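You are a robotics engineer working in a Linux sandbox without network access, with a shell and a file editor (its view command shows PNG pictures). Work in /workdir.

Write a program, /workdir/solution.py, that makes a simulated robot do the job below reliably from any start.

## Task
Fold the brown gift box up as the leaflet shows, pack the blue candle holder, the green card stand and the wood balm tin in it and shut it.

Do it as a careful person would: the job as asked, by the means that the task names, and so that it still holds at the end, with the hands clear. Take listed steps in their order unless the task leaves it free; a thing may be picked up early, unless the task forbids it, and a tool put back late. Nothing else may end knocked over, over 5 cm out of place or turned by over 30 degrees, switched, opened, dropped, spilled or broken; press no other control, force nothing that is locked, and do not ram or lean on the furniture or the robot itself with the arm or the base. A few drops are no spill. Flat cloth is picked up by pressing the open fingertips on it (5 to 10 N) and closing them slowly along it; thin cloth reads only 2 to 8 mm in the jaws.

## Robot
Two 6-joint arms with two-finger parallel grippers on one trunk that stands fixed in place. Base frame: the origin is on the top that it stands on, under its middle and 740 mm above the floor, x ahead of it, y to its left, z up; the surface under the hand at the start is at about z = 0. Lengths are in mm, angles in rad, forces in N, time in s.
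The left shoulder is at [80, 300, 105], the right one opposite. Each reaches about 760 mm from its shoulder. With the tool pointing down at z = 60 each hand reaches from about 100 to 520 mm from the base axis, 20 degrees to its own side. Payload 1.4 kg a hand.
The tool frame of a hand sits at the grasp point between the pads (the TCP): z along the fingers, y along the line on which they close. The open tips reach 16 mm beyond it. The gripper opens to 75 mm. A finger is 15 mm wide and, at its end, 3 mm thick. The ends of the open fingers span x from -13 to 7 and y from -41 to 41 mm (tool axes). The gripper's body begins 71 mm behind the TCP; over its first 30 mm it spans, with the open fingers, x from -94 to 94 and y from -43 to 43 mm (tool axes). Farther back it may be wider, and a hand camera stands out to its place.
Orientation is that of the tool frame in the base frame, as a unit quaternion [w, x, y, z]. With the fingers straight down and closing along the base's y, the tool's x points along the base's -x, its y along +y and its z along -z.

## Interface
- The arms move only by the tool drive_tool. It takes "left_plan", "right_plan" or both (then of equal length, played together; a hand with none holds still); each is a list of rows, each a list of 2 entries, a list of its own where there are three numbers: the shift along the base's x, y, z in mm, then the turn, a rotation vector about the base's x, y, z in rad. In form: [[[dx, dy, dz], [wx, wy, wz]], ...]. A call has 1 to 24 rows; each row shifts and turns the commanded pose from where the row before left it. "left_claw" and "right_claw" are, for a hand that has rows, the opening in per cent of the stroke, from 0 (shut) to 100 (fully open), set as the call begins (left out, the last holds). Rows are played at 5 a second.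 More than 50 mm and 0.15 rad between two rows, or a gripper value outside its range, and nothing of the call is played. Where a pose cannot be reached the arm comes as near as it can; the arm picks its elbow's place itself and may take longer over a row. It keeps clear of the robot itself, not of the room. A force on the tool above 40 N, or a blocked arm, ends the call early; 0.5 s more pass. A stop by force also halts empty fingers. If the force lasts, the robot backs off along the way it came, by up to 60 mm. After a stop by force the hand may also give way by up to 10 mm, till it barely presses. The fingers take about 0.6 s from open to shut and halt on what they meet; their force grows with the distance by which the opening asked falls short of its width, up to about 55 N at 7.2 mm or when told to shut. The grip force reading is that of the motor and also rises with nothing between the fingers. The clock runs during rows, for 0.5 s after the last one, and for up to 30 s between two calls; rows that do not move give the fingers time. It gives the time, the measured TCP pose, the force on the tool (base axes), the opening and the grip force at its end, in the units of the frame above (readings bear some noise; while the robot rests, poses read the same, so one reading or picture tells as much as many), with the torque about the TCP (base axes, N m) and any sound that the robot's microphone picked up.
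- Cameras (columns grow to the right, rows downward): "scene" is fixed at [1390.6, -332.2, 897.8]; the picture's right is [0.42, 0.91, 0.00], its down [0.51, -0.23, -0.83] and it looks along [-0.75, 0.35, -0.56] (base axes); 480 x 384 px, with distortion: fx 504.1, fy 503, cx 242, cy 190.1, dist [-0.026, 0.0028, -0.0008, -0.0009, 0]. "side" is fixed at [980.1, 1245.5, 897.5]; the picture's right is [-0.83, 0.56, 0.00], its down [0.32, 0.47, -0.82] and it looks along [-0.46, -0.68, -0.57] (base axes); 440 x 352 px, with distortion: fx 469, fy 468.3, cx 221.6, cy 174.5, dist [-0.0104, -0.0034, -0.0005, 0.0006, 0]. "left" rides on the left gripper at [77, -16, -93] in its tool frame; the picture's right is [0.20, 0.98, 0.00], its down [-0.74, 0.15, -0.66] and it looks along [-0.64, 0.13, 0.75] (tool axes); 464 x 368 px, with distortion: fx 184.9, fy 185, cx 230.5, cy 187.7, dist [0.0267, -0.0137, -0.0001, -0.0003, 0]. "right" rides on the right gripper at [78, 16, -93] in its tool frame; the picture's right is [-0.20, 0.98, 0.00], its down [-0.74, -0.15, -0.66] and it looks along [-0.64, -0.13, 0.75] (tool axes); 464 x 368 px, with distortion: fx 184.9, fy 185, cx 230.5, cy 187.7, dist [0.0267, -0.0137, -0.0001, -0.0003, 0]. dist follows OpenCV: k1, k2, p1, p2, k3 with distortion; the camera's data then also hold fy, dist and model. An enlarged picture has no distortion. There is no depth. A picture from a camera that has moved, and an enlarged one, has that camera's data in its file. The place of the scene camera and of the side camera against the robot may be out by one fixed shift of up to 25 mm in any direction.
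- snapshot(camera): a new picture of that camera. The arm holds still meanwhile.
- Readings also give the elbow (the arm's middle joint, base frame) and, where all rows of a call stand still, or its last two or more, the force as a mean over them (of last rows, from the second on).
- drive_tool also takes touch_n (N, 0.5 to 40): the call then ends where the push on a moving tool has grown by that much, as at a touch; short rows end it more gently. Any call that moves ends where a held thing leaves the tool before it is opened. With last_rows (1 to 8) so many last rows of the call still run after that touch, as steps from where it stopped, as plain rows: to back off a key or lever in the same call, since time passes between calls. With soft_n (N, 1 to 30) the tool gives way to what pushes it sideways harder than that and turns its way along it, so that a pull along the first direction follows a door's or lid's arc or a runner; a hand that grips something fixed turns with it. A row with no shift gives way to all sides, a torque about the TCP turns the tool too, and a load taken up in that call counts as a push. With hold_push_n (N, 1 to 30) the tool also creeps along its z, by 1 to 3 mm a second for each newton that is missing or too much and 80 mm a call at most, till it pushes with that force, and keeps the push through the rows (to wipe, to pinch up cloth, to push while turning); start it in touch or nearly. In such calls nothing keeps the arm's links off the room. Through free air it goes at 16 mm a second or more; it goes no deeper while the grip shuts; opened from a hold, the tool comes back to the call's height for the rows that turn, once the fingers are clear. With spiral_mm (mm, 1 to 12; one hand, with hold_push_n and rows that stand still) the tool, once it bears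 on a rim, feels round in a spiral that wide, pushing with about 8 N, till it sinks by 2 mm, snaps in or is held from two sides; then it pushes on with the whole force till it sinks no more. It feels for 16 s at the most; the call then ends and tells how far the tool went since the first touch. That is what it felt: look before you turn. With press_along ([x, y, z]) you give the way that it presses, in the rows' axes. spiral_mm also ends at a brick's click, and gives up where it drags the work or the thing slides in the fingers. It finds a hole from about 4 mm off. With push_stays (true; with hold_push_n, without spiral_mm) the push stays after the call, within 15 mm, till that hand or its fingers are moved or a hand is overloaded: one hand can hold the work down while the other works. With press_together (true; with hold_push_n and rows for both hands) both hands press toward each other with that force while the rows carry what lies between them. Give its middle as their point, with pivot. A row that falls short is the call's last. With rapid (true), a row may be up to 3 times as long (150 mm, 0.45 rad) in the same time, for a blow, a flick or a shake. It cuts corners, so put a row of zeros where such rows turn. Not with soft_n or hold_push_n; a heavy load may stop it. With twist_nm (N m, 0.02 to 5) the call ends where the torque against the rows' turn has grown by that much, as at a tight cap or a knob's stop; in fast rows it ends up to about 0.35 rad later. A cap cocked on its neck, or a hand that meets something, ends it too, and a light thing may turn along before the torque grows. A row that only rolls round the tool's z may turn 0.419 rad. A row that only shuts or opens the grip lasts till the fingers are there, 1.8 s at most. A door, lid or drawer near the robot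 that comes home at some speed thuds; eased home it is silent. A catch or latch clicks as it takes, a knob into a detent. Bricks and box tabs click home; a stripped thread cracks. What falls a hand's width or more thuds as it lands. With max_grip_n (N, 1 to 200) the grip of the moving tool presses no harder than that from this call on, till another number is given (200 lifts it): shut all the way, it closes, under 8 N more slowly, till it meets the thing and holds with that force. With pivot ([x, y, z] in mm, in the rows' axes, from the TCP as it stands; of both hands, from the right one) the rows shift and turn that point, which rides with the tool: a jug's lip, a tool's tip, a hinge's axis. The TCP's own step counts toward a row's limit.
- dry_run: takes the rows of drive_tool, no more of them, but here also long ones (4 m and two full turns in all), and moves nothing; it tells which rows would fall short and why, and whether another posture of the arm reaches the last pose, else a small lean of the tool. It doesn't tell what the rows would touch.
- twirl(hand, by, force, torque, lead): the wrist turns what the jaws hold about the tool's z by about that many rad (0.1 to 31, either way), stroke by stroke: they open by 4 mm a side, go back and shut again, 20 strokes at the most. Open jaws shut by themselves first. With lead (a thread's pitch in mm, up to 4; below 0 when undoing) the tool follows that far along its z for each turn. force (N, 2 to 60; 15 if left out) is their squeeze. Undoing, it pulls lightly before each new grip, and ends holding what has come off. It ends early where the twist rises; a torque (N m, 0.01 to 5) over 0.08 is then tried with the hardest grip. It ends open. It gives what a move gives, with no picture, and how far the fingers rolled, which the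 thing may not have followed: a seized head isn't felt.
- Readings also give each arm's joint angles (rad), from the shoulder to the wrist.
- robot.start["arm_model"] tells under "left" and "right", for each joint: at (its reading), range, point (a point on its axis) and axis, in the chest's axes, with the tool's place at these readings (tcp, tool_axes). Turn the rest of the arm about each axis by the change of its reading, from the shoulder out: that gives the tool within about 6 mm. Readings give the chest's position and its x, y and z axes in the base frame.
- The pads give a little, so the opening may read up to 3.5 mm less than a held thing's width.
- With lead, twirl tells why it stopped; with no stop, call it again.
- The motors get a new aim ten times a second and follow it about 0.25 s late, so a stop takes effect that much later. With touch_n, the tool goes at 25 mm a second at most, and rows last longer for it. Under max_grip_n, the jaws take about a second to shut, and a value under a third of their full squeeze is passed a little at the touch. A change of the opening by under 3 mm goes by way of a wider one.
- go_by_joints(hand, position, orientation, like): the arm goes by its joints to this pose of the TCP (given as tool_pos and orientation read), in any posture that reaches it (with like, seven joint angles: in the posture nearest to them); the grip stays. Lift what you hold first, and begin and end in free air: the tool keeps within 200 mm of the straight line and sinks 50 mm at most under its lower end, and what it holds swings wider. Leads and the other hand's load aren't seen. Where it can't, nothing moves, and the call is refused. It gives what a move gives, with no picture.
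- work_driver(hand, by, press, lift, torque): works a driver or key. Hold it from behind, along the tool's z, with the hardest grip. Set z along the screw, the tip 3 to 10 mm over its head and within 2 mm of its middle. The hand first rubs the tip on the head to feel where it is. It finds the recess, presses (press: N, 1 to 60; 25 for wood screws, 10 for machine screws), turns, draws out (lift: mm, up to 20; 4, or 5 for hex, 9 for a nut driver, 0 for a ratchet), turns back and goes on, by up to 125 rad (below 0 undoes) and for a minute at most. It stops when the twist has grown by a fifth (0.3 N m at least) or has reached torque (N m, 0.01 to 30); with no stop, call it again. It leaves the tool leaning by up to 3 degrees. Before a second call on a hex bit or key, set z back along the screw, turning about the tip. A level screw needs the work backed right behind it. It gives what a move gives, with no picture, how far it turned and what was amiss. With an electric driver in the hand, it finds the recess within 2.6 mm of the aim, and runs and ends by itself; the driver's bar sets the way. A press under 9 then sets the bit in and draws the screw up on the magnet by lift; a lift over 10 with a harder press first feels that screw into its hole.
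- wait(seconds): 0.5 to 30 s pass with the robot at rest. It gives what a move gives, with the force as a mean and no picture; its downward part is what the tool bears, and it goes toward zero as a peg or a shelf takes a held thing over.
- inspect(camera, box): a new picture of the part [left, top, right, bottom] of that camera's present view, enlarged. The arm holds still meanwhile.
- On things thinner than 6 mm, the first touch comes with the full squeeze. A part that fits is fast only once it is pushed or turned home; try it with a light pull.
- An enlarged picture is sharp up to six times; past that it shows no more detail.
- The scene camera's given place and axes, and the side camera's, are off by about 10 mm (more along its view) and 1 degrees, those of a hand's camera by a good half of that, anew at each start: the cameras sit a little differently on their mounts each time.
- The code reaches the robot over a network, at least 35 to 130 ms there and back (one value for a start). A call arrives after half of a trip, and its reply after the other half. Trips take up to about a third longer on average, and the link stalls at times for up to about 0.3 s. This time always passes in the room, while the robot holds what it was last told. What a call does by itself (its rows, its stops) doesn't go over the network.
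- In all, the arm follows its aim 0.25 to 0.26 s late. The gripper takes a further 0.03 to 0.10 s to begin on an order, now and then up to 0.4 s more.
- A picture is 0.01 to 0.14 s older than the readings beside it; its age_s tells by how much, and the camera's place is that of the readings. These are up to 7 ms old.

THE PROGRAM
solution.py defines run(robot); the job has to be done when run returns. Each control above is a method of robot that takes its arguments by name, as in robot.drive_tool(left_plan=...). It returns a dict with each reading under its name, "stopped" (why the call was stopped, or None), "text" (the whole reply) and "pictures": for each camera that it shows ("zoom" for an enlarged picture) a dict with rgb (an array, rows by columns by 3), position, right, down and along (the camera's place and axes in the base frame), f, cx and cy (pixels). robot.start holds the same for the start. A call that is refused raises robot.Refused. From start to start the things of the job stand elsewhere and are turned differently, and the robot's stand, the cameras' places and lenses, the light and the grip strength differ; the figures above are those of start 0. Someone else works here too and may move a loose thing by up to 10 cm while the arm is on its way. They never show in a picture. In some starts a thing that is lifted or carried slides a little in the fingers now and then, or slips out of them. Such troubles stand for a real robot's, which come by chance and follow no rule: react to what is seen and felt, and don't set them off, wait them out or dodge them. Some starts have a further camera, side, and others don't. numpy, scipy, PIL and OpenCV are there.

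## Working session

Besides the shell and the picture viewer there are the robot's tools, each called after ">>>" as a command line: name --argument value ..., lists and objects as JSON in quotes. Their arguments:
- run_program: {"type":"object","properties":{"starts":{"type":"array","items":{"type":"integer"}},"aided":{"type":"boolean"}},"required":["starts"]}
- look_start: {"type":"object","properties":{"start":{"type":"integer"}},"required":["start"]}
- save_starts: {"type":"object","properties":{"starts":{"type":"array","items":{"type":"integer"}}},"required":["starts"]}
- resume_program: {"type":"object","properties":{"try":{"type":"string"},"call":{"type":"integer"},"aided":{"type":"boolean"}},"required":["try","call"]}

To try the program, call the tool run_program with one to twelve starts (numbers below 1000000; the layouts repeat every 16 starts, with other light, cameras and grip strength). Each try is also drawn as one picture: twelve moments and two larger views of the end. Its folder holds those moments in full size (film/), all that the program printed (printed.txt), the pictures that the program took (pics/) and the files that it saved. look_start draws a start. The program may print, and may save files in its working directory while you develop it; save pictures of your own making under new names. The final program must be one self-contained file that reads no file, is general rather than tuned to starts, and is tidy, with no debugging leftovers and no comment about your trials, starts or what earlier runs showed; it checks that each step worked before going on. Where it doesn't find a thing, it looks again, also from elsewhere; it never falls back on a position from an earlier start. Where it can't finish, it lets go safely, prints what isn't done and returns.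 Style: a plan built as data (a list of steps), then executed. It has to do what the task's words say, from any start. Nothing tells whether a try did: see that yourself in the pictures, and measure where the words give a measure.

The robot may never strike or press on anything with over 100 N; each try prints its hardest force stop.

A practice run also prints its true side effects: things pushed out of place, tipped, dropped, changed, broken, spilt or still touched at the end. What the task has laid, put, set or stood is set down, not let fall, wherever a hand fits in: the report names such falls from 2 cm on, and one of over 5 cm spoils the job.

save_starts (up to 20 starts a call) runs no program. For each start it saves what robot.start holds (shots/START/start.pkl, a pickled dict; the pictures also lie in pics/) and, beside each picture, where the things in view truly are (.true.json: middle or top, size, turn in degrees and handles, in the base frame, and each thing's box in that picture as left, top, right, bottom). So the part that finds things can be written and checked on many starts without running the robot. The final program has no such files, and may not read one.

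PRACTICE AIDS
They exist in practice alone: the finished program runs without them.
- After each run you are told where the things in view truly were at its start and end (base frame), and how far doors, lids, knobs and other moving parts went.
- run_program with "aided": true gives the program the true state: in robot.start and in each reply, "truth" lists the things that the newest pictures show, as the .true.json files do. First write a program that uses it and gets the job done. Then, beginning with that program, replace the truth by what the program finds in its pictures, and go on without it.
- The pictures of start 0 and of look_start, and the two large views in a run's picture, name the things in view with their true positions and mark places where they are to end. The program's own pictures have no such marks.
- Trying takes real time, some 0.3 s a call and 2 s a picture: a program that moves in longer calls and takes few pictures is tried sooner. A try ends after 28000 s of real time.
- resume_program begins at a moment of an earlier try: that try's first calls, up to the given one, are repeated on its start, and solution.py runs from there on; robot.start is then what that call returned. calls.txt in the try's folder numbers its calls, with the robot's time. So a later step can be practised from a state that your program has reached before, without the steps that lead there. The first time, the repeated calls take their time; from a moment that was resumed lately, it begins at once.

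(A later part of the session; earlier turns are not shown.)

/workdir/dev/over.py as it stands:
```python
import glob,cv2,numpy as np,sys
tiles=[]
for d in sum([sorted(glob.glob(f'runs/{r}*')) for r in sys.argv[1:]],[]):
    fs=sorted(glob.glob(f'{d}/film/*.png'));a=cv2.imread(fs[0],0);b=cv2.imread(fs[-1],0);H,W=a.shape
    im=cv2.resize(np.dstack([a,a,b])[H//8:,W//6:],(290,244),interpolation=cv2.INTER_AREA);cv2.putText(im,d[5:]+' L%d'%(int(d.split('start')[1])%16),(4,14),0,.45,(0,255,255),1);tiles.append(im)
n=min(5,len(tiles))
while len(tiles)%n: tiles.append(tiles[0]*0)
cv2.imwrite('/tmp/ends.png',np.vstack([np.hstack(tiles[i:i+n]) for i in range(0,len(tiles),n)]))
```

>>> run_program --starts '[250,226,244,229,230,232,236,238,239]' --aided true

```text
start 250: the program ran to its end; ended at 1336 s after 888 calls; force stops 1, the hardest at 40 N; side effects: none; picture: runs/087_start250/film.png
truly, at the start (base frame, mm): brown gift box middle [354.0, 273.0, 2.0], turned 94.0 degrees; blue candle holder middle [254.0, -18.0, 14.0], turned 83.0 degrees; brown gift box inside top [352.0, 273.0, 3.0], turned 94.0 degrees; green card stand middle [338.0, -29.0, 14.0], turned 83.0 degrees; wood balm tin middle [422.0, -40.0, 14.0], turned 83.0 degrees; folded green t-shirt middle [455.0, -245.0, 31.0], turned 91.0 degrees; brown gift box front wall middle [460.0, 280.0, 2.0], turned to -0.0 degrees (shut 90.0, open 0.0); folded green t-shirt middle [445.0, -249.0, 10.0], turned 89.0 degrees; brown gift box wall top middle [488.0, 281.0, 2.0], turned to -0.0 degrees (shut 90.0, open 0.0); brown gift box right side middle [347.0, 384.0, 2.0], turned to 0.0 degrees (shut 90.0, open 0.0); brown gift box right front ear middle [454.0, 391.0, 2.0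], turned to -0.0 degrees (shut 90.0, open 0.0); brown gift box inner wall middle [515.0, 283.0, 2.0], turned to 0.0 degrees (shut 90.0, open 0.0); brown gift box left side middle [361.0, 162.0, 2.0], turned to 0.0 degrees (shut 90.0, open 0.0); brown gift box left front ear middle [468.0, 169.0, 2.0], turned to -0.0 degrees (shut 90.0, open 0.0); brown gift box back wall middle [248.0, 266.0, 2.0], turned to -0.0 degrees (shut 90.0, open 0.0); brown gift box right back ear middle [241.0, 377.0, 2.0], turned to 0.0 degrees (shut 90.0, open 0.0)
truly, at the end (base frame, mm): brown gift box middle [318.0, 231.0, 2.0], turned -86.0 degrees; blue candle holder middle [295.0, 195.0, 13.0], turned 123.0 degrees; brown gift box inside top [320.0, 231.0, 3.0], turned -86.0 degrees; green card stand middle [316.0, 265.0, 13.0], turned -175.0 degrees; wood balm tin middle [363.0, 201.0, 13.0], turned 133.0 degrees; folded green t-shirt middle [455.0, -245.0, 31.0], turned 91.0 degrees; blue t-shirt middle [208.0, -283.0, 31.0], its own corners (two of the hem, then the upper outer ends) [[285.0, -276.0, 1.0], [213.0, -286.0, 1.0], [157.0, -182.0, 1.0], [262.0, -358.0, 1.0]], the middle of its top edge [123.0, -259.0, 5.0], 20% lying open; folded green t-shirt middle [445.0, -249.0, 10.0], turned 89.0 degrees; brown gift box left back ear middle [392.0, 296.0, 26.0], turned to 90.1 degrees (shut 90.0, open 0.0); brown gift box left lid wing middle [314.0, 313.0, 30.0], turned to 87.8 degrees (shut 90.0, open 0.0); brown gift box left side middle [312.0, 317.0, 26.0], turned to 89.2 degrees (shut 90.0, open 0.0); brown gift box back wall middle [400.0, 237.0, 26.0], turned to 90.5 degrees (shut 90.0, open 0.0); brown gift box lid middle [323.0, 231.0, 49.0], turned to 90.5 degrees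 (shut 90.0, open 0.0); grey order tray middle [338.0, -29.0, 6.0], turned 83.0 degrees; brown gift box left front ear middle [236.0, 282.0, 26.0], turned to 89.6 degrees (shut 90.0, open 0.0); box leaflet middle [155.0, 638.0, 133.0], turned 108.0 degrees
truly, parts that move: brown gift box front wall turns from 90 (shut) to 0 (open) degrees: -0 at the start, -5 to 90.6 on the way, 89.4 at the end; brown gift box wall top turns from 90 (shut) to 0 (open) degrees: -0 at the start, -0.2 to 98.5 on the way, 88.9 at the end; brown gift box right side turns from 90 (shut) to 0 (open) degrees: 0 at the start, 0 to 150.2 on the way, 89.2 at the end; brown gift box right front ear turns from 90 (shut) to 0 (open) degrees: -0 at the start, -29.2 to 158 on the way, 89.6 at the end; brown gift box inner wall turns from 90 (shut) to 0 (open) degrees: 0 at the start, -0.2 to 108.3 on the way, 90.3 at the end; brown gift box left side turns from 90 (shut) to 0 (open) degrees: 0 at the start, 0 to 148.8 on the way, 89.2 at the end; brown gift box left front ear turns from 90 (shut) to 0 (open) degrees: -0 at the start, -25.1 to 163 on the way, 89.6 at the end; brown gift box back wall turns from 90 (shut) to 0 (open) degrees: -0 at the start, -1.2 to 90.5 on the way, 90.5 at the end

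start 226: the program ran to its end; ended at 1389 s after 852 calls; force stops 1, the hardest at 40 N; side effects: none; picture: runs/087_start226/film.png
truly, at the start (base frame, mm): brown gift box middle [465.0, 265.0, 2.0], turned 89.0 degrees; blue candle holder middle [344.0, -30.0, 14.0], turned -102.0 degrees; brown gift box inside top [463.0, 265.0, 3.0], turned 89.0 degrees; green card stand middle [261.0, -12.0, 14.0], turned -102.0 degrees; wood balm tin middle [178.0, 6.0, 14.0], turned -102.0 degrees; folded green t-shirt middle [455.0, -245.0, 31.0], turned 91.0 degrees; folded green t-shirt middle [445.0, -249.0, 10.0], turned 89.0 degrees; brown gift box back wall middle [359.0, 268.0, 2.0], turned to -0.0 degrees (shut 90.0, open 0.0); brown gift box right back ear middle [362.0, 379.0, 2.0], turned to 0.0 degrees (shut 90.0, open 0.0); brown gift box right side middle [467.0, 376.0, 2.0], turned to 0.0 degrees (shut 90.0, open 0.0); brown gift box lid middle [258.0, 270.0, 2.0], turned to 0.0 degrees (shut 90.0, open 0.0); brown gift box left back ear middle [357.0, 157.0, 2.0], turned to 0.0 degrees (shut 90.0, open 0.0); brown gift box left side middle [462.0, 154.0, 2.0], turned to 0.0 degrees (shut 90.0, open 0.0); brown gift box right lid wing middle [257.0, 371.0, 2.0], turned to 0.0 degrees (shut 90.0, open 0.0); blue t-shirt middle [208.0, -283.0, 31.0], its own corners (two of the hem, then the upper outer ends) [[285.0, -276.0, 1.0], [213.0, -286.0, 1.0], [157.0, -182.0, 1.0], [262.0, -358.0, 1.0]], the middle of its top edge [123.0, -259.0, 5.0], 20% lying open; brown gift box front wall middle [571.0, 263.0, 2.0], turned to -0.0 degrees (shut 90.0, open 0.0)
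truly, at the end (base frame, mm): brown gift box middle [319.0, 217.0, 2.0], turned -81.0 degrees; wood balm tin middle [367.0, 188.0, 13.0], turned -33.0 degrees; blue t-shirt middle [208.0, -283.0, 31.0], its own corners (two of the hem, then the upper outer ends) [[285.0, -276.0, 1.0], [213.0, -286.0, 1.0], [157.0, -182.0, 1.0], [262.0, -358.0, 1.0]], the middle of its top edge [123.0, -259.0, 5.0], 20% lying open; folded green t-shirt middle [455.0, -245.0, 31.0], turned 91.0 degrees; folded green t-shirt middle [445.0, -249.0, 10.0], turned 89.0 degrees; brown gift box left back ear middle [388.0, 288.0, 26.0], turned to 90.0 degrees (shut 90.0, open 0.0); brown gift box left lid wing middle [308.0, 299.0, 31.0], turned to 87.7 degrees (shut 90.0, open 0.0); brown gift box left side middle [306.0, 303.0, 26.0], turned to 89.2 degrees (shut 90.0, open 0.0); brown gift box back wall middle [400.0, 230.0, 26.0], turned to 90.5 degrees (shut 90.0, open 0.0); brown gift box lid middle [324.0, 218.0, 50.0], turned to 89.9 degrees (shut 90.0, open 0.0); box leaflet middle [153.0, 628.0, 133.0], turned 90.0 degrees; brown gift box left front ear middle [233.0, 262.0, 26.0], turned to 89.6 degrees (shut 90.0, open 0.0); grey order tray middle [261.0, -12.0, 6.0], turned -102.0 degrees; brown gift box right back ear middle [406.0, 170.0, 26.0], turned to 90.0 degrees (shut 90.0, open 0.0); brown gift box wall top middle [242.0, 205.0, 51.0], turned to 89.5 degrees (shut 90.0, open 0.0); brown gift box lid flap middle [249.0, 206.0, 29.0], turned to 90.3 degrees (shut 90.0, open 0.0)
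truly, parts that move: brown gift box back wall turns from 90 (shut) to 0 (open) degrees: -0 at the start, -1.3 to 90.6 on the way, 90.5 at the end; brown gift box right back ear turns from 90 (shut) to 0 (open) degrees: 0 at the start, -27.4 to 172 on the way, 90 at the end; brown gift box right side turns from 90 (shut) to 0 (open) degrees: 0 at the start, 0 to 149.5 on the way, 89.2 at the end; brown gift box lid turns from 90 (shut) to 0 (open) degrees: 0 at the start, -2.7 to 89.9 on the way, 89.9 at the end; brown gift box left back ear turns from 90 (shut) to 0 (open) degrees: 0 at the start, -27.1 to 172 on the way, 90 at the end; brown gift box left side turns from 90 (shut) to 0 (open) degrees: 0 at the start, 0 to 149.4 on the way, 89.2 at the end; brown gift box right lid wing turns from 90 (shut) to 0 (open) degrees: 0 at the start, 0 to 172 on the way, 94.4 at the end; brown gift box front wall turns from 90 (shut) to 0 (open) degrees: -0 at the start, -0.9 to 90.6 on the way, 89.4 at the end

start 244: the program ran to its end; ended at 1502 s after 966 calls; force stops 1, the hardest at 40 N; side effects: none; picture: runs/087_start244/film.png
truly, at the start (base frame, mm): brown gift box middle [364.0, 279.0, 2.0], turned 102.0 degrees; blue candle holder middle [362.0, -19.0, 14.0], turned -93.0 degrees; brown gift box inside top [362.0, 279.0, 3.0], turned 102.0 degrees; green card stand middle [277.0, -14.0, 14.0], turned -93.0 degrees; wood balm tin middle [192.0, -10.0, 14.0], turned -93.0 degrees; folded green t-shirt middle [455.0, -245.0, 31.0], turned 91.0 degrees; folded green t-shirt middle [445.0, -249.0, 10.0], turned 89.0 degrees; brown gift box front wall middle [468.0, 301.0, 2.0], turned to -0.0 degrees (shut 90.0, open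 0.0); brown gift box wall top middle [495.0, 306.0, 2.0], turned to -0.0 degrees (shut 90.0, open 0.0); brown gift box right side middle [341.0, 388.0, 2.0], turned to 0.0 degrees (shut 90.0, open 0.0); brown gift box right front ear middle [446.0, 410.0, 2.0], turned to -0.0 degrees (shut 90.0, open 0.0); brown gift box inner wall middle [522.0, 312.0, 2.0], turned to -0.0 degrees (shut 90.0, open 0.0); brown gift box left side middle [386.0, 170.0, 2.0], turned to 0.0 degrees (shut 90.0, open 0.0); brown gift box left front ear middle [491.0, 192.0, 2.0], turned to -0.0 degrees (shut 90.0, open 0.0); brown gift box back wall middle [260.0, 258.0, 2.0], turned to -0.0 degrees (shut 90.0, open 0.0); blue t-shirt middle [208.0, -283.0, 31.0], its own corners (two of the hem, then the upper outer ends) [[285.0, -276.0, 1.0], [213.0, -286.0, 1.0], [157.0, -182.0, 1.0], [262.0, -358.0, 1.0]], the middle of its top edge [123.0, -259.0, 5.0], 20% lying open
truly, at the end (base frame, mm): brown gift box middle [317.0, 229.0, 2.0], turned -86.0 degrees; blue candle holder middle [294.0, 192.0, 13.0], turned -56.0 degrees; brown gift box inside top [319.0, 229.0, 3.0], turned -86.0 degrees; green card stand middle [314.0, 271.0, 13.0], turned 0.0 degrees; wood balm tin middle [362.0, 199.0, 13.0], turned -28.0 degrees; blue t-shirt middle [208.0, -283.0, 31.0], its own corners (two of the hem, then the upper outer ends) [[285.0, -276.0, 1.0], [213.0, -286.0, 1.0], [157.0, -182.0, 1.0], [262.0, -358.0, 1.0]], the middle of its top edge [123.0, -259.0, 5.0], 20% lying open; folded green t-shirt middle [455.0, -245.0, 31.0], turned 91.0 degrees; folded green t-shirt middle [445.0, -249.0, 10.0], turned 89.0 degrees; brown gift box left back ear middle [391.0, 293.0, 26.0], turned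 to 89.7 degrees (shut 90.0, open 0.0); brown gift box left lid wing middle [313.0, 311.0, 31.0], turned to 87.7 degrees (shut 90.0, open 0.0); brown gift box left side middle [311.0, 315.0, 26.0], turned to 89.2 degrees (shut 90.0, open 0.0); brown gift box back wall middle [399.0, 234.0, 26.0], turned to 89.8 degrees (shut 90.0, open 0.0); brown gift box lid middle [322.0, 229.0, 50.0], turned to 90.3 degrees (shut 90.0, open 0.0); brown gift box left front ear middle [235.0, 280.0, 26.0], turned to 89.6 degrees (shut 90.0, open 0.0); box leaflet middle [155.0, 639.0, 133.0], turned 77.0 degrees; grey order tray middle [277.0, -14.0, 6.0], turned -93.0 degrees
truly, parts that move: brown gift box front wall turns from 90 (shut) to 0 (open) degrees: -0 at the start, -3.6 to 90.9 on the way, 89.4 at the end; brown gift box wall top turns from 90 (shut) to 0 (open) degrees: -0 at the start, -0.4 to 97.5 on the way, 89.1 at the end; brown gift box right side turns from 90 (shut) to 0 (open) degrees: 0 at the start, 0 to 150.3 on the way, 89.2 at the end; brown gift box right front ear turns from 90 (shut) to 0 (open) degrees: -0 at the start, -29.2 to 157 on the way, 89.6 at the end; brown gift box inner wall turns from 90 (shut) to 0 (open) degrees: -0 at the start, -0.2 to 110.4 on the way, 90.1 at the end; brown gift box left side turns from 90 (shut) to 0 (open) degrees: 0 at the start, 0 to 148.9 on the way, 89.2 at the end; brown gift box left front ear turns from 90 (shut) to 0 (open) degrees: -0 at the start, -25.6 to 163.9 on the way, 89.6 at the end; brown gift box back wall turns from 90 (shut) to 0 (open) degrees: -0 at the start, -1.6 to 90.5 on the way, 89.8 at the end

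start 229: the program ran to its end; ended at 1303 s after 849 calls; force stops 0; side effects: none; picture: runs/087_start229/film.png
truly, at the start (base frame, mm): brown gift box middle [338.0, 247.0, 2.0], turned 113.0 degrees; blue candle holder middle [324.0, -17.0, 14.0], turned 84.0 degrees; brown gift box inside top [336.0, 246.0, 3.0], turned 113.0 degrees; green card stand middle [409.0, -26.0, 14.0], turned 84.0 degrees; wood balm tin middle [494.0, -34.0, 14.0], turned 84.0 degrees; folded green t-shirt middle [455.0, -245.0, 31.0], turned 91.0 degrees; brown gift box front wall middle [436.0, 288.0, 2.0], turned to -0.0 degrees (shut 90.0, open 0.0); folded green t-shirt middle [445.0, -249.0, 10.0], turned 89.0 degrees; brown gift box wall top middle [462.0, 299.0, 2.0], turned to -0.0 degrees (shut 90.0, open 0.0); brown gift box inner wall middle [487.0, 309.0, 2.0], turned to 0.0 degrees (shut 90.0, open 0.0); brown gift box right front ear middle [394.0, 391.0, 2.0], turned to -0.0 degrees (shut 90.0, open 0.0); brown gift box right side middle [295.0, 349.0, 2.0], turned to 0.0 degrees (shut 90.0, open 0.0); brown gift box left front ear middle [480.0, 186.0, 2.0], turned to -0.0 degrees (shut 90.0, open 0.0); brown gift box left side middle [381.0, 144.0, 2.0], turned to 0.0 degrees (shut 90.0, open 0.0); blue t-shirt middle [208.0, -283.0, 31.0], its own corners (two of the hem, then the upper outer ends) [[285.0, -276.0, 1.0], [213.0, -286.0, 1.0], [157.0, -182.0, 1.0], [262.0, -358.0, 1.0]], the middle of its top edge [123.0, -259.0, 5.0], 20% lying open; brown gift box back wall middle [240.0, 205.0, 2.0], turned to -0.0 degrees (shut 90.0, open 0.0)
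truly, at the end (base frame, mm): brown gift box middle [310.0, 234.0, 2.0], turned -86.0 degrees; blue candle holder middle [292.0, 194.0, 13.0], turned 120.0 degrees; brown gift box inside top [312.0, 234.0, 3.0], turned -86.0 degrees; green card stand middle [312.0, 265.0, 13.0], turned -174.0 degrees; wood balm tin middle [354.0, 202.0, 13.0], turned 135.0 degrees; folded green t-shirt middle [455.0, -245.0, 31.0], turned 91.0 degrees; blue t-shirt middle [208.0, -283.0, 31.0], its own corners (two of the hem, then the upper outer ends) [[285.0, -276.0, 1.0], [213.0, -286.0, 1.0], [157.0, -182.0, 1.0], [262.0, -358.0, 1.0]], the middle of its top edge [123.0, -259.0, 5.0], 20% lying open; folded green t-shirt middle [445.0, -249.0, 10.0], turned 89.0 degrees; brown gift box left back ear middle [384.0, 299.0, 26.0], turned to 89.7 degrees (shut 90.0, open 0.0); brown gift box left lid wing middle [306.0, 317.0, 31.0], turned to 87.7 degrees (shut 90.0, open 0.0); brown gift box left side middle [304.0, 321.0, 26.0], turned to 89.2 degrees (shut 90.0, open 0.0); brown gift box back wall middle [392.0, 240.0, 26.0], turned to 89.9 degrees (shut 90.0, open 0.0); brown gift box lid middle [316.0, 235.0, 50.0], turned to 90.3 degrees (shut 90.0, open 0.0); box leaflet middle [162.0, 637.0, 133.0], turned 83.0 degrees; brown gift box left front ear middle [228.0, 286.0, 26.0], turned to 89.6 degrees (shut 90.0, open 0.0); grey order tray middle [409.0, -26.0, 6.0], turned 84.0 degrees
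truly, parts that move: brown gift box front wall turns from 90 (shut) to 0 (open) degrees: -0 at the start, -5.1 to 90.6 on the way, 89.4 at the end; brown gift box wall top turns from 90 (shut) to 0 (open) degrees: -0 at the start, -0.2 to 98.7 on the way, 88.8 at the end; brown gift box inner wall turns from 90 (shut) to 0 (open) degrees: 0 at the start, -0.1 to 109.6 on the way, 90.4 at the end; brown gift box right front ear turns from 90 (shut) to 0 (open) degrees: -0 at the start, -27 to 157.8 on the way, 89.6 at the end; brown gift box right side turns from 90 (shut) to 0 (open) degrees: 0 at the start, 0 to 149.2 on the way, 89.2 at the end; brown gift box left front ear turns from 90 (shut) to 0 (open) degrees: -0 at the start, -26.4 to 163.5 on the way, 89.6 at the end; brown gift box left side turns from 90 (shut) to 0 (open) degrees: 0 at the start, 0 to 149.1 on the way, 89.2 at the end; brown gift box back wall turns from 90 (shut) to 0 (open) degrees: -0 at the start, -1.5 to 90.5 on the way, 89.9 at the end

start 230: the program ran to its end; ended at 1453 s after 903 calls; force stops 1, the hardest at 40 N; side effects: none; picture: runs/087_start230/film.png
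truly, at the start (base frame, mm): brown gift box middle [295.0, 245.0, 2.0], turned 108.0 degrees; blue candle holder middle [310.0, -42.0, 14.0], turned 92.0 degrees; brown gift box inside top [294.0, 245.0, 3.0], turned 108.0 degrees; green card stand middle [395.0, -38.0, 14.0], turned 92.0 degrees; wood balm tin middle [480.0, -35.0, 14.0], turned 92.0 degrees; brown gift box front wall middle [397.0, 278.0, 2.0], turned to 0.0 degrees (shut 90.0, open 0.0); brown gift box wall top middle [423.0, 286.0, 2.0], turned to -0.0 degrees (shut 90.0, open 0.0); brown gift box inner wall middle [449.0, 294.0, 2.0], turned to -0.0 degrees (shut 90.0, open 0.0); folded green t-shirt middle [455.0, -245.0, 31.0], turned 91.0 degrees; folded green t-shirt middle [445.0, -249.0, 10.0], turned 89.0 degrees; brown gift box right front ear middle [364.0, 384.0, 2.0], turned to 0.0 degrees (shut 90.0, open 0.0); brown gift box left front ear middle [431.0, 172.0, 2.0], turned to 0.0 degrees (shut 90.0, open 0.0); brown gift box right side middle [262.0, 351.0, 2.0], turned to 0.0 degrees (shut 90.0, open 0.0); brown gift box left side middle [329.0, 139.0, 2.0], turned to 0.0 degrees (shut 90.0, open 0.0); blue t-shirt middle [208.0, -283.0, 31.0], its own corners (two of the hem, then the upper outer ends) [[285.0, -276.0, 1.0], [213.0, -286.0, 1.0], [157.0, -182.0, 1.0], [262.0, -358.0, 1.0]], the middle of its top edge [123.0, -259.0, 5.0], 20% lying open; brown gift box back wall middle [194.0, 213.0, 2.0], turned to 0.0 degrees (shut 90.0, open 0.0)
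truly, at the end (base frame, mm): brown gift box middle [328.0, 226.0, 2.0], turned -86.0 degrees; blue candle holder middle [302.0, 192.0, 13.0], turned 124.0 degrees; brown gift box inside top [329.0, 226.0, 3.0], turned -86.0 degrees; green card stand middle [327.0, 261.0, 13.0], turned -176.0 degrees; wood balm tin middle [373.0, 195.0, 13.0], turned 143.0 degrees; blue t-shirt middle [208.0, -283.0, 31.0], its own corners (two of the hem, then the upper outer ends) [[285.0, -276.0, 1.0], [213.0, -286.0, 1.0], [157.0, -182.0, 1.0], [262.0, -358.0, 1.0]], the middle of its top edge [123.0, -259.0, 5.0], 20% lying open; folded green t-shirt middle [455.0, -245.0, 31.0], turned 91.0 degrees; folded green t-shirt middle [445.0, -249.0, 10.0], turned 89.0 degrees; brown gift box left back ear middle [401.0, 291.0, 26.0], turned to 89.7 degrees (shut 90.0, open 0.0); brown gift box left lid wing middle [324.0, 309.0, 31.0], turned to 87.7 degrees (shut 90.0, open 0.0); brown gift box left side middle [321.0, 313.0, 26.0], turned to 89.2 degrees (shut 90.0, open 0.0); brown gift box back wall middle [409.0, 232.0, 26.0], turned to 89.4 degrees (shut 90.0, open 0.0); brown gift box lid middle [333.0, 227.0, 50.0], turned to 91.3 degrees (shut 90.0, open 0.0); brown gift box left front ear middle [245.0, 278.0, 26.0], turned to 89.6 degrees (shut 90.0, open 0.0); grey order tray middle [395.0, -38.0, 6.0], turned 92.0 degrees; box leaflet middle [145.0, 617.0, 133.0], turned 101.0 degrees
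truly, parts that move: brown gift box front wall turns from 90 (shut) to 0 (open) degrees: 0 at the start, -4.6 to 90.6 on the way, 89.4 at the end; brown gift box wall top turns from 90 (shut) to 0 (open) degrees: -0 at the start, -0.2 to 98.6 on the way, 89.6 at the end; brown gift box inner wall turns from 90 (shut) to 0 (open) degrees: -0 at the start, -0.1 to 110 on the way, 89.6 at the end; brown gift box right front ear turns from 90 (shut) to 0 (open) degrees: 0 at the start, -28.1 to 156.7 on the way, 89.6 at the end; brown gift box left front ear turns from 90 (shut) to 0 (open) degrees: 0 at the start, -27.4 to 162.9 on the way, 89.6 at the end; brown gift box right side turns from 90 (shut) to 0 (open) degrees: 0 at the start, 0 to 150 on the way, 89.2 at the end; brown gift box left side turns from 90 (shut) to 0 (open) degrees: 0 at the start, 0 to 149.6 on the way, 89.2 at the end; brown gift box back wall turns from 90 (shut) to 0 (open) degrees: 0 at the start, -1.3 to 90.5 on the way, 89.4 at the end

start 232: the program ran to its end; ended at 1327 s after 832 calls; force stops 0; side effects: none; picture: runs/087_start232/film.png
truly, at the start (base frame, mm): brown gift box middle [462.0, 274.0, 2.0], turned 111.0 degrees; blue candle holder middle [200.0, 2.0, 14.0], turned 77.0 degrees; brown gift box inside top [461.0, 273.0, 3.0], turned 111.0 degrees; green card stand middle [283.0, -18.0, 14.0], turned 77.0 degrees; wood balm tin middle [366.0, -38.0, 14.0], turned 77.0 degrees; folded green t-shirt middle [455.0, -245.0, 31.0], turned 91.0 degrees; folded green t-shirt middle [445.0, -249.0, 10.0], turned 89.0 degrees; brown gift box back wall middle [363.0, 236.0, 2.0], turned to -0.0 degrees (shut 90.0, open 0.0); brown gift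 box right side middle [422.0, 378.0, 2.0], turned to 0.0 degrees (shut 90.0, open 0.0); brown gift box right back ear middle [324.0, 340.0, 2.0], turned to 0.0 degrees (shut 90.0, open 0.0); brown gift box front wall middle [561.0, 312.0, 2.0], turned to -0.0 degrees (shut 90.0, open 0.0); brown gift box lid middle [269.0, 199.0, 2.0], turned to 0.0 degrees (shut 90.0, open 0.0); brown gift box left side middle [502.0, 170.0, 2.0], turned to 0.0 degrees (shut 90.0, open 0.0); brown gift box left back ear middle [403.0, 132.0, 2.0], turned to 0.0 degrees (shut 90.0, open 0.0); brown gift box right lid wing middle [229.0, 292.0, 2.0], turned to 0.0 degrees (shut 90.0, open 0.0); brown gift box right front ear middle [522.0, 416.0, 2.0], turned to -0.0 degrees (shut 90.0, open 0.0)
truly, at the end (base frame, mm): brown gift box middle [314.0, 225.0, 2.0], turned -85.0 degrees; blue candle holder middle [289.0, 189.0, 13.0], turned 124.0 degrees; brown gift box inside top [316.0, 225.0, 3.0], turned -85.0 degrees; green card stand middle [311.0, 258.0, 13.0], turned -175.0 degrees; wood balm tin middle [357.0, 195.0, 13.0], turned 129.0 degrees; blue t-shirt middle [208.0, -283.0, 31.0], its own corners (two of the hem, then the upper outer ends) [[285.0, -276.0, 1.0], [213.0, -286.0, 1.0], [157.0, -182.0, 1.0], [262.0, -358.0, 1.0]], the middle of its top edge [123.0, -259.0, 5.0], 20% lying open; folded green t-shirt middle [455.0, -245.0, 31.0], turned 91.0 degrees; folded green t-shirt middle [445.0, -249.0, 10.0], turned 89.0 degrees; brown gift box left back ear middle [388.0, 290.0, 26.0], turned to 89.9 degrees (shut 90.0, open 0.0); brown gift box left side middle [307.0, 311.0, 26.0], turned to 89.3 degrees (shut 90.0, open 0.0); brown gift box back wall middle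 [396.0, 231.0, 26.0], turned to 89.8 degrees (shut 90.0, open 0.0); brown gift box lid middle [319.0, 225.0, 49.0], turned to 91.6 degrees (shut 90.0, open 0.0); box leaflet middle [161.0, 628.0, 133.0], turned 83.0 degrees; brown gift box left front ear middle [232.0, 276.0, 26.0], turned to 89.6 degrees (shut 90.0, open 0.0); grey order tray middle [283.0, -21.0, 6.0], turned 77.0 degrees; brown gift box right back ear middle [397.0, 172.0, 26.0], turned to 89.7 degrees (shut 90.0, open 0.0)
truly, parts that move: brown gift box back wall turns from 90 (shut) to 0 (open) degrees: -0 at the start, -1.5 to 90.5 on the way, 89.8 at the end; brown gift box right side turns from 90 (shut) to 0 (open) degrees: 0 at the start, 0 to 149.4 on the way, 89.3 at the end; brown gift box right back ear turns from 90 (shut) to 0 (open) degrees: 0 at the start, -27.5 to 172 on the way, 89.7 at the end; brown gift box front wall turns from 90 (shut) to 0 (open) degrees: -0 at the start, -3.8 to 90.6 on the way, 89.4 at the end; brown gift box lid turns from 90 (shut) to 0 (open) degrees: 0 at the start, -0.7 to 91.6 on the way, 91.6 at the end; brown gift box left side turns from 90 (shut) to 0 (open) degrees: 0 at the start, 0 to 149.4 on the way, 89.3 at the end; brown gift box left back ear turns from 90 (shut) to 0 (open) degrees: 0 at the start, -27.1 to 172 on the way, 89.9 at the end; brown gift box right lid wing turns from 90 (shut) to 0 (open) degrees: 0 at the start, 0 to 172 on the way, 96.5 at the end

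start 236: the program ran to its end; ended at 1352 s after 867 calls; force stops 0; side effects: none; picture: runs/087_start236/film.png
truly, at the start (base frame, mm): brown gift box middle [295.0, 246.0, 2.0], turned 110.0 degrees; blue candle holder middle [317.0, -15.0, 14.0], turned 85.0 degrees; brown gift box inside top [293.0, 246.0, 3.0], turned 110.0 degrees; green card stand middle [401.0, -22.0, 14.0], turned 85.0 degrees; wood balm tin middle [486.0, -29.0, 14.0], turned 85.0 degrees; folded green t-shirt middle [455.0, -245.0, 31.0], turned 91.0 degrees; brown gift box front wall middle [394.0, 283.0, 2.0], turned to -0.0 degrees (shut 90.0, open 0.0); brown gift box wall top middle [421.0, 293.0, 2.0], turned to 0.0 degrees (shut 90.0, open 0.0); brown gift box inner wall middle [446.0, 303.0, 2.0], turned to 0.0 degrees (shut 90.0, open 0.0); folded green t-shirt middle [445.0, -249.0, 10.0], turned 89.0 degrees; brown gift box right front ear middle [357.0, 388.0, 2.0], turned to -0.0 degrees (shut 90.0, open 0.0); brown gift box left front ear middle [434.0, 180.0, 2.0], turned to -0.0 degrees (shut 90.0, open 0.0); brown gift box right side middle [256.0, 351.0, 2.0], turned to -0.0 degrees (shut 90.0, open 0.0); brown gift box left side middle [333.0, 142.0, 2.0], turned to -0.0 degrees (shut 90.0, open 0.0); blue t-shirt middle [208.0, -283.0, 31.0], its own corners (two of the hem, then the upper outer ends) [[285.0, -276.0, 1.0], [213.0, -286.0, 1.0], [157.0, -182.0, 1.0], [262.0, -358.0, 1.0]], the middle of its top edge [123.0, -259.0, 5.0], 20% lying open; brown gift box back wall middle [195.0, 209.0, 2.0], turned to -0.0 degrees (shut 90.0, open 0.0)
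truly, at the end (base frame, mm): brown gift box middle [310.0, 230.0, 2.0], turned -86.0 degrees; blue candle holder middle [292.0, 191.0, 13.0], turned 124.0 degrees; green card stand middle [309.0, 265.0, 13.0], turned -178.0 degrees; wood balm tin middle [355.0, 196.0, 13.0], turned 136.0 degrees; blue t-shirt middle [208.0, -283.0, 31.0], its own corners (two of the hem, then the upper outer ends) [[285.0, -276.0, 1.0], [213.0, -286.0, 1.0], [157.0, -182.0, 1.0], [262.0, -358.0, 1.0]], the middle of its top edge [123.0, -259.0, 5.0], 20% lying open; folded green t-shirt middle [455.0, -245.0, 31.0], turned 91.0 degrees; folded green t-shirt middle [445.0, -249.0, 10.0], turned 89.0 degrees; brown gift box left lid wing middle [306.0, 313.0, 31.0], turned to 87.7 degrees (shut 90.0, open 0.0); brown gift box left side middle [304.0, 316.0, 26.0], turned to 89.2 degrees (shut 90.0, open 0.0); brown gift box back wall middle [391.0, 236.0, 26.0], turned to 90.0 degrees (shut 90.0, open 0.0); brown gift box lid middle [315.0, 230.0, 50.0], turned to 90.2 degrees (shut 90.0, open 0.0); brown gift box left front ear middle [228.0, 281.0, 26.0], turned to 89.6 degrees (shut 90.0, open 0.0); box leaflet middle [153.0, 632.0, 133.0], turned 69.0 degrees; grey order tray middle [401.0, -22.0, 6.0], turned 85.0 degrees; brown gift box right back ear middle [393.0, 177.0, 26.0], turned to 89.6 degrees (shut 90.0, open 0.0); brown gift box wall top middle [232.0, 224.0, 51.0], turned to 89.1 degrees (shut 90.0, open 0.0)
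truly, parts that move: brown gift box front wall turns from 90 (shut) to 0 (open) degrees: -0 at the start, -3.1 to 90.6 on the way, 89.4 at the end; brown gift box wall top turns from 90 (shut) to 0 (open) degrees: 0 at the start, -0.2 to 98.5 on the way, 89.1 at the end; brown gift box inner wall turns from 90 (shut) to 0 (open) degrees: 0 at the start, -0.1 to 104.9 on the way, 90.1 at the end; brown gift box right front ear turns from 90 (shut) to 0 (open) degrees: -0 at the start, -28.9 to 159 on the way, 89.6 at the end; brown gift box left front ear turns from 90 (shut) to 0 (open) degrees: -0 at the start, -25.8 to 162.8 on the way, 89.6 at the end; brown gift box right side turns from 90 (shut) to 0 (open) degrees: -0 at the start, -0 to 150.2 on the way, 89.2 at the end; brown gift box left side turns from 90 (shut) to 0 (open) degrees: -0 at the start, -0 to 148.9 on the way, 89.2 at the end; brown gift box back wall turns from 90 (shut) to 0 (open) degrees: -0 at the start, -1.2 to 90.5 on the way, 90 at the end

start 238: the program ran to its end; ended at 1361 s after 869 calls; force stops 0; side effects: none; picture: runs/087_start238/film.png
truly, at the start (base frame, mm): brown gift box middle [356.0, 238.0, 2.0], turned 83.0 degrees; blue candle holder middle [323.0, -16.0, 14.0], turned 85.0 degrees; brown gift box inside top [354.0, 239.0, 3.0], turned 83.0 degrees; green card stand middle [408.0, -23.0, 14.0], turned 85.0 degrees; wood balm tin middle [493.0, -29.0, 14.0], turned 85.0 degrees; folded green t-shirt middle [455.0, -245.0, 31.0], turned 91.0 degrees; folded green t-shirt middle [445.0, -249.0, 10.0], turned 89.0 degrees; brown gift box right side middle [370.0, 349.0, 2.0], turned to 0.0 degrees (shut 90.0, open 0.0); brown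 gift box right front ear middle [476.0, 335.0, 2.0], turned to -0.0 degrees (shut 90.0, open 0.0); brown gift box front wall middle [462.0, 225.0, 2.0], turned to -0.0 degrees (shut 90.0, open 0.0); brown gift box wall top middle [489.0, 222.0, 2.0], turned to -0.0 degrees (shut 90.0, open 0.0); brown gift box inner wall middle [517.0, 218.0, 2.0], turned to 0.0 degrees (shut 90.0, open 0.0); brown gift box right back ear middle [265.0, 361.0, 2.0], turned to 0.0 degrees (shut 90.0, open 0.0); brown gift box back wall middle [251.0, 251.0, 2.0], turned to -0.0 degrees (shut 90.0, open 0.0); blue t-shirt middle [208.0, -283.0, 31.0], its own corners (two of the hem, then the upper outer ends) [[285.0, -276.0, 1.0], [213.0, -286.0, 1.0], [157.0, -182.0, 1.0], [262.0, -358.0, 1.0]], the middle of its top edge [123.0, -259.0, 5.0], 20% lying open; brown gift box left side middle [343.0, 128.0, 2.0], turned to 0.0 degrees (shut 90.0, open 0.0)
truly, at the end (base frame, mm): brown gift box middle [319.0, 226.0, 2.0], turned -83.0 degrees; blue candle holder middle [294.0, 188.0, 13.0], turned 125.0 degrees; brown gift box inside top [320.0, 226.0, 3.0], turned -83.0 degrees; green card stand middle [313.0, 260.0, 13.0], turned -173.0 degrees; wood balm tin middle [362.0, 195.0, 13.0], turned 123.0 degrees; blue t-shirt middle [208.0, -283.0, 31.0], its own corners (two of the hem, then the upper outer ends) [[285.0, -276.0, 1.0], [213.0, -286.0, 1.0], [157.0, -182.0, 1.0], [262.0, -358.0, 1.0]], the middle of its top edge [123.0, -259.0, 5.0], 20% lying open; folded green t-shirt middle [455.0, -245.0, 31.0], turned 91.0 degrees; folded green t-shirt middle [445.0, -249.0, 10.0], turned 89.0 degrees; brown gift box left back ear middle [389.0, 294.0, 26.0], turned to 89.8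 degrees (shut 90.0, open 0.0); brown gift box left lid wing middle [311.0, 309.0, 31.0], turned to 87.7 degrees (shut 90.0, open 0.0); brown gift box left side middle [308.0, 312.0, 26.0], turned to 89.2 degrees (shut 90.0, open 0.0); brown gift box back wall middle [400.0, 236.0, 26.0], turned to 89.0 degrees (shut 90.0, open 0.0); brown gift box lid middle [324.0, 227.0, 50.0], turned to 91.5 degrees (shut 90.0, open 0.0); brown gift box left front ear middle [234.0, 274.0, 26.0], turned to 89.6 degrees (shut 90.0, open 0.0); box leaflet middle [135.0, 623.0, 133.0], turned 83.0 degrees; grey order tray middle [408.0, -23.0, 6.0], turned 85.0 degrees
truly, parts that move: brown gift box right side turns from 90 (shut) to 0 (open) degrees: 0 at the start, 0 to 149.7 on the way, 89.2 at the end; brown gift box right front ear turns from 90 (shut) to 0 (open) degrees: -0 at the start, -27.9 to 159.9 on the way, 89.6 at the end; brown gift box front wall turns from 90 (shut) to 0 (open) degrees: -0 at the start, -2.6 to 90.6 on the way, 89.4 at the end; brown gift box wall top turns from 90 (shut) to 0 (open) degrees: -0 at the start, -0.2 to 98.7 on the way, 89.8 at the end; brown gift box inner wall turns from 90 (shut) to 0 (open) degrees: 0 at the start, -0.2 to 107.4 on the way, 89.4 at the end; brown gift box right back ear turns from 90 (shut) to 0 (open) degrees: 0 at the start, -28 to 172 on the way, 89.7 at the end; brown gift box back wall turns from 90 (shut) to 0 (open) degrees: -0 at the start, -1.3 to 90.5 on the way, 89 at the end; brown gift box left side turns from 90 (shut) to 0 (open) degrees: 0 at the start, 0 to 149.2 on the way, 89.2 at the end

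start 239: the program ran to its end; ended at 1385 s after 858 calls; force stops 1, the hardest at 40 N; side effects: none; picture: runs/087_start239/film.png
truly, at the start (base frame, mm): brown gift box middle [369.0, 266.0, 2.0], turned 115.0 degrees; blue candle holder middle [273.0, -15.0, 14.0], turned 88.0 degrees; brown gift box inside top [367.0, 266.0, 3.0], turned 115.0 degrees; green card stand middle [358.0, -17.0, 14.0], turned 88.0 degrees; wood balm tin middle [443.0, -19.0, 14.0], turned 88.0 degrees; folded green t-shirt middle [455.0, -245.0, 31.0], turned 91.0 degrees; folded green t-shirt middle [445.0, -249.0, 10.0], turned 89.0 degrees; brown gift box front wall middle [465.0, 312.0, 2.0], turned to -0.0 degrees (shut 90.0, open 0.0); brown gift box wall top middle [490.0, 324.0, 2.0], turned to -0.0 degrees (shut 90.0, open 0.0); brown gift box right side middle [321.0, 367.0, 2.0], turned to 0.0 degrees (shut 90.0, open 0.0); brown gift box right front ear middle [419.0, 413.0, 2.0], turned to -0.0 degrees (shut 90.0, open 0.0); brown gift box inner wall middle [515.0, 335.0, 2.0], turned to 0.0 degrees (shut 90.0, open 0.0); brown gift box left side middle [416.0, 166.0, 2.0], turned to 0.0 degrees (shut 90.0, open 0.0); brown gift box left front ear middle [513.0, 212.0, 2.0], turned to -0.0 degrees (shut 90.0, open 0.0); brown gift box back wall middle [273.0, 221.0, 2.0], turned to -0.0 degrees (shut 90.0, open 0.0); blue t-shirt middle [208.0, -283.0, 31.0], its own corners (two of the hem, then the upper outer ends) [[285.0, -276.0, 1.0], [213.0, -286.0, 1.0], [157.0, -182.0, 1.0], [262.0, -358.0, 1.0]], the middle of its top edge [123.0, -259.0, 5.0], 20% lying open
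truly, at the end (base frame, mm): brown gift box middle [315.0, 220.0, 2.0], turned -81.0 degrees; blue candle holder middle [297.0, 184.0, 13.0], turned 130.0 degrees; brown gift box inside top [317.0, 220.0, 3.0], turned -81.0 degrees; wood balm tin middle [362.0, 190.0, 13.0], turned 145.0 degrees; blue t-shirt middle [208.0, -283.0, 31.0], its own corners (two of the hem, then the upper outer ends) [[285.0, -276.0, 1.0], [213.0, -286.0, 1.0], [157.0, -182.0, 1.0], [262.0, -358.0, 1.0]], the middle of its top edge [123.0, -259.0, 5.0], 20% lying open; folded green t-shirt middle [455.0, -245.0, 31.0], turned 91.0 degrees; folded green t-shirt middle [445.0, -249.0, 10.0], turned 89.0 degrees; brown gift box left back ear middle [384.0, 290.0, 26.0], turned to 89.9 degrees (shut 90.0, open 0.0); brown gift box left lid wing middle [305.0, 302.0, 31.0], turned to 87.7 degrees (shut 90.0, open 0.0); brown gift box left side middle [303.0, 306.0, 26.0], turned to 89.2 degrees (shut 90.0, open 0.0); brown gift box back wall middle [396.0, 232.0, 26.0], turned to 89.9 degrees (shut 90.0, open 0.0); brown gift box lid middle [320.0, 220.0, 50.0], turned to 90.6 degrees (shut 90.0, open 0.0); grey order tray middle [363.0, -26.0, 6.0], turned 91.0 degrees; brown gift box left front ear middle [229.0, 265.0, 26.0], turned to 89.6 degrees (shut 90.0, open 0.0); box leaflet middle [137.0, 626.0, 133.0], turned 101.0 degrees; brown gift box right back ear middle [402.0, 173.0, 26.0], turned to 89.8 degrees (shut 90.0, open 0.0)
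truly, parts that move: brown gift box front wall turns from 90 (shut) to 0 (open) degrees: -0 at the start, -2.9 to 90.6 on the way, 89.4 at the end; brown gift box wall top turns from 90 (shut) to 0 (open) degrees: -0 at the start, -0.2 to 97.4 on the way, 88.6 at the end; brown gift box right side turns from 90 (shut) to 0 (open) degrees: 0 at the start, 0 to 150 on the way, 89.2 at the end; brown gift box right front ear turns from 90 (shut) to 0 (open) degrees: -0 at the start, -28.5 to 158.6 on the way, 89.6 at the end; brown gift box inner wall turns from 90 (shut) to 0 (open) degrees: 0 at the start, -0.1 to 108.8 on the way, 90.6 at the end; brown gift box left side turns from 90 (shut) to 0 (open) degrees: 0 at the start, 0 to 149.4 on the way, 89.2 at the end; brown gift box left front ear turns from 90 (shut) to 0 (open) degrees: -0 at the start, -26.7 to 163.7 on the way, 89.6 at the end; brown gift box back wall turns from 90 (shut) to 0 (open) degrees: -0 at the start, -1.3 to 90.5 on the way, 89.9 at the end
```

```bash
cd /workdir; cp -r src src_087; ./e 087 | grep -v "glance\|^real\|^DONE"; for s in 239 232 244; do echo $s; grep -E "^(3|4|5|16|17|18|19|20) " runs/087_start$s/out.txt | sed -E 's/^([0-9]+) .*\|/\1/' | tr '\n' ';'; echo; done; python3 dev/over.py 087
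```

```text
== runs/087_start226 steps: 0 1x2 3 4x2 5 6 7 8 9 10 12 14 15 16 17x2 18x3 19x2 20 21 22 23 24 
  !! 166 crease:1011 (left hand):  40 N 
  share 835 0.53 328  ERR -1 1 0 {'flap': -17}
  share 842 0.57 691  ERR -0 -0 0 {'flap': -15, 'be-': -10}
24 bring n842 | 319 217 -171 back=90 be+=90 be-=90 flap=90 lid=90 w+=94 w-=88 ERR -0 -0 0 {'flap': -15, 'be-': -10}
== runs/087_start229 steps: 0 1x2 3 4x2 5 6 7 8 9 10 12 14 15 16 17x2 18x3 19x2 20 21 22 23 24 
  share 839 0.55 369  ERR 0 -1 0 {'w-': 15}
24 bring n839 | 310 234 -176 back=90 be-=90 flap=90 lid=90 w+=96 w-=88 ERR 0 -1 0 {'w-': 15}
== runs/087_start230 steps: 0 1x3 3 4x2 5 6 7 8 9 10 12 14 15 16 17x3 18x3 19x3 20 21 22 23 24 
  !! 493 crease:1007 (left hand):  40 N 
23 pack n805 | 338 207 -174  ERR -1 -0 0 {'flap': -13}
  share 893 0.57 359  ERR -2 -1 1 {'w-': 14}
24 bring n893 | 328 226 -176 back=89 be-=90 flap=89 lid=91 w+=95 w-=88 ERR -2 -1 1 {'w-': 14}
== runs/087_start232 steps: 0 1x2 3 4x2 5 6 7 8 9 10 12 14 15 16 17x2 18x3 19x2 20 21 22 23 24 
  share 822 0.56 356  ERR -1 -1 -0 {'flap': -17}
24 bring n822 | 314 225 -175 back=90 be-=90 flap=88 lid=92 w+=96 w-=88 ERR -1 -1 -0 {'flap': -17}
== runs/087_start236 steps: 0 1x2 3 4x2 5 6 7 8 9 10 12 14 15 16 17x2 18x3 19x3 20 21 22 23 24 
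  sight 679 blue candle holder 1 312 -13 14 0.66 -3 -1
22 pack n731 | 335 210 -173  ERR -1 -2 0 {'flap': -17}
23 pack n762 | 335 210 -173  ERR -1 -2 0 {'flap': -19}
  share 850 0.51 380  ERR -0 -3 0 {'w-': 16}
24 bring n857 | 310 230 -176 back=90 be+=90 be-=90 flap=90 lid=90 w+=98 w-=88 ERR -0 -3 0 {'flap': -15, 'be+': -15, 'w-': 18}
== runs/087_start238 steps: 0 1x2 3 4x3 5 6 7 8 9 10 12 14 15 16 17x2 18x3 19x3 20 21 22 23 24 
  sight 688 blue candle holder 1 327 -19 14 0.65 -3 1
  share 859 0.54 378  ERR -2 1 -0 {'flap': -13, 'w-': 17}
24 bring n859 | 319 226 -173 back=89 be-=90 flap=88 lid=92 w+=96 w-=88 ERR -2 1 -0 {'flap': -13, 'w-': 17}
== runs/087_start239 steps: 0 1x2 3 4x2 5 6 7 8 9 10 12 14 15 16 17x2 18x3 19x2 20 21 22 23 24 
  !! 595 crease:1014 (left hand):  40 N 
  share 848 0.54 382  ERR -0 -3 -1 {'flap': -15, 'w-': 18}
24 bring n848 | 315 220 -171 back=90 be-=90 flap=90 lid=91 w+=95 w-=88 ERR -0 -3 -1 {'flap': -15, 'w-': 18}
== runs/087_start244 steps: 0 1x2 3 4x3 5 6 7 8 9 10 12x2 14 15 16 17x2 18x3 19x3 20 21 22 23 24 
  !! 185 crease:1007 (left hand):  40 N 
  > roll the front wall over the ears: the left hand missed the double wall
12 roll n449 | 411 301 -109 be+=76 be-=78 fe-=80 ERR -0 -1 -0 {'top': 41, 'inner': 108}
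23 pack n867 | 328 210 -173  ERR -1 1 0 {'flap': -13}
24 bring n956 | 317 229 -176 back=90 be+=90 be-=90 flap=90 lid=90 w+=97 w-=88 ERR 0 -3 0 {'w-': 15}
== runs/087_start250 steps: 0 1x3 3 4x2 5 6 7 8 9 10 12 14 15 16 17x2 18x3 19x2 20 21 22 23 24 
  !! 113 crease:1007 (left hand):  40 N 
24 bring n878 | 318 231 -176 back=90 be+=90 be-=90 flap=90 lid=90 w+=95 w-=88 ERR -1 -2 1 {'w-': 14}
239
3 462 309 -89 ;4 388 302 -106 s+=25;4 399 293 -105 s+=69;5 400 293 -105 be-=-12 fe-=-12 s-=87;16 251 217 -147 ;17 246 218 -145 w+=27;17 252 208 -143 w+=65;18 251 206 -144 w-=16;18 252 205 -143 w-=39;18 253 198 -142 w-=66;19 258 215 -146 flap=15 w-=63;19 280 215 -145 flap=71 ERR 1 0 0 {'flap': -9};20 329 206 -171 back=21 w-=66 ERR -2 -1 -1 {'flap': -9};
232
3 470 301 -90 ;4 399 294 -108 s+=22;4 406 290 -107 s+=62;5 408 291 -108 be-=-11 fe-=-11 s-=87;16 259 216 -148 ;17 255 218 -146 w+=25;17 259 211 -146 w+=64;18 260 209 -146 w-=16;18 261 208 -145 w-=40;18 261 204 -145 w-=65;19 254 200 -145 flap=21 ERR 0 -2 0 {'flap': 8};19 279 213 -144 flap=80 w+=63 ERR -0 -3 0 {'flap': -8};20 331 207 -173 back=18 ERR -2 -2 -0 {'flap': -8};
244
3 466 302 -91 ;4 403 296 -108 s+=19;4 402 297 -108 s+=22;4 414 297 -109 s+=68;5 414 297 -109 be-=-10 fe-=-10 s-=87;16 255 220 -148 ;17 251 222 -146 w+=25;17 255 217 -146 w+=70;18 255 218 -145 w-=18;18 255 218 -145 w-=40;18 251 215 -145 w-=65;19 244 211 -145 flap=14;19 244 214 -146 flap=42 w+=68;19 241 217 -147 flap=69 w+=63;20 328 210 -173 back=22;
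```

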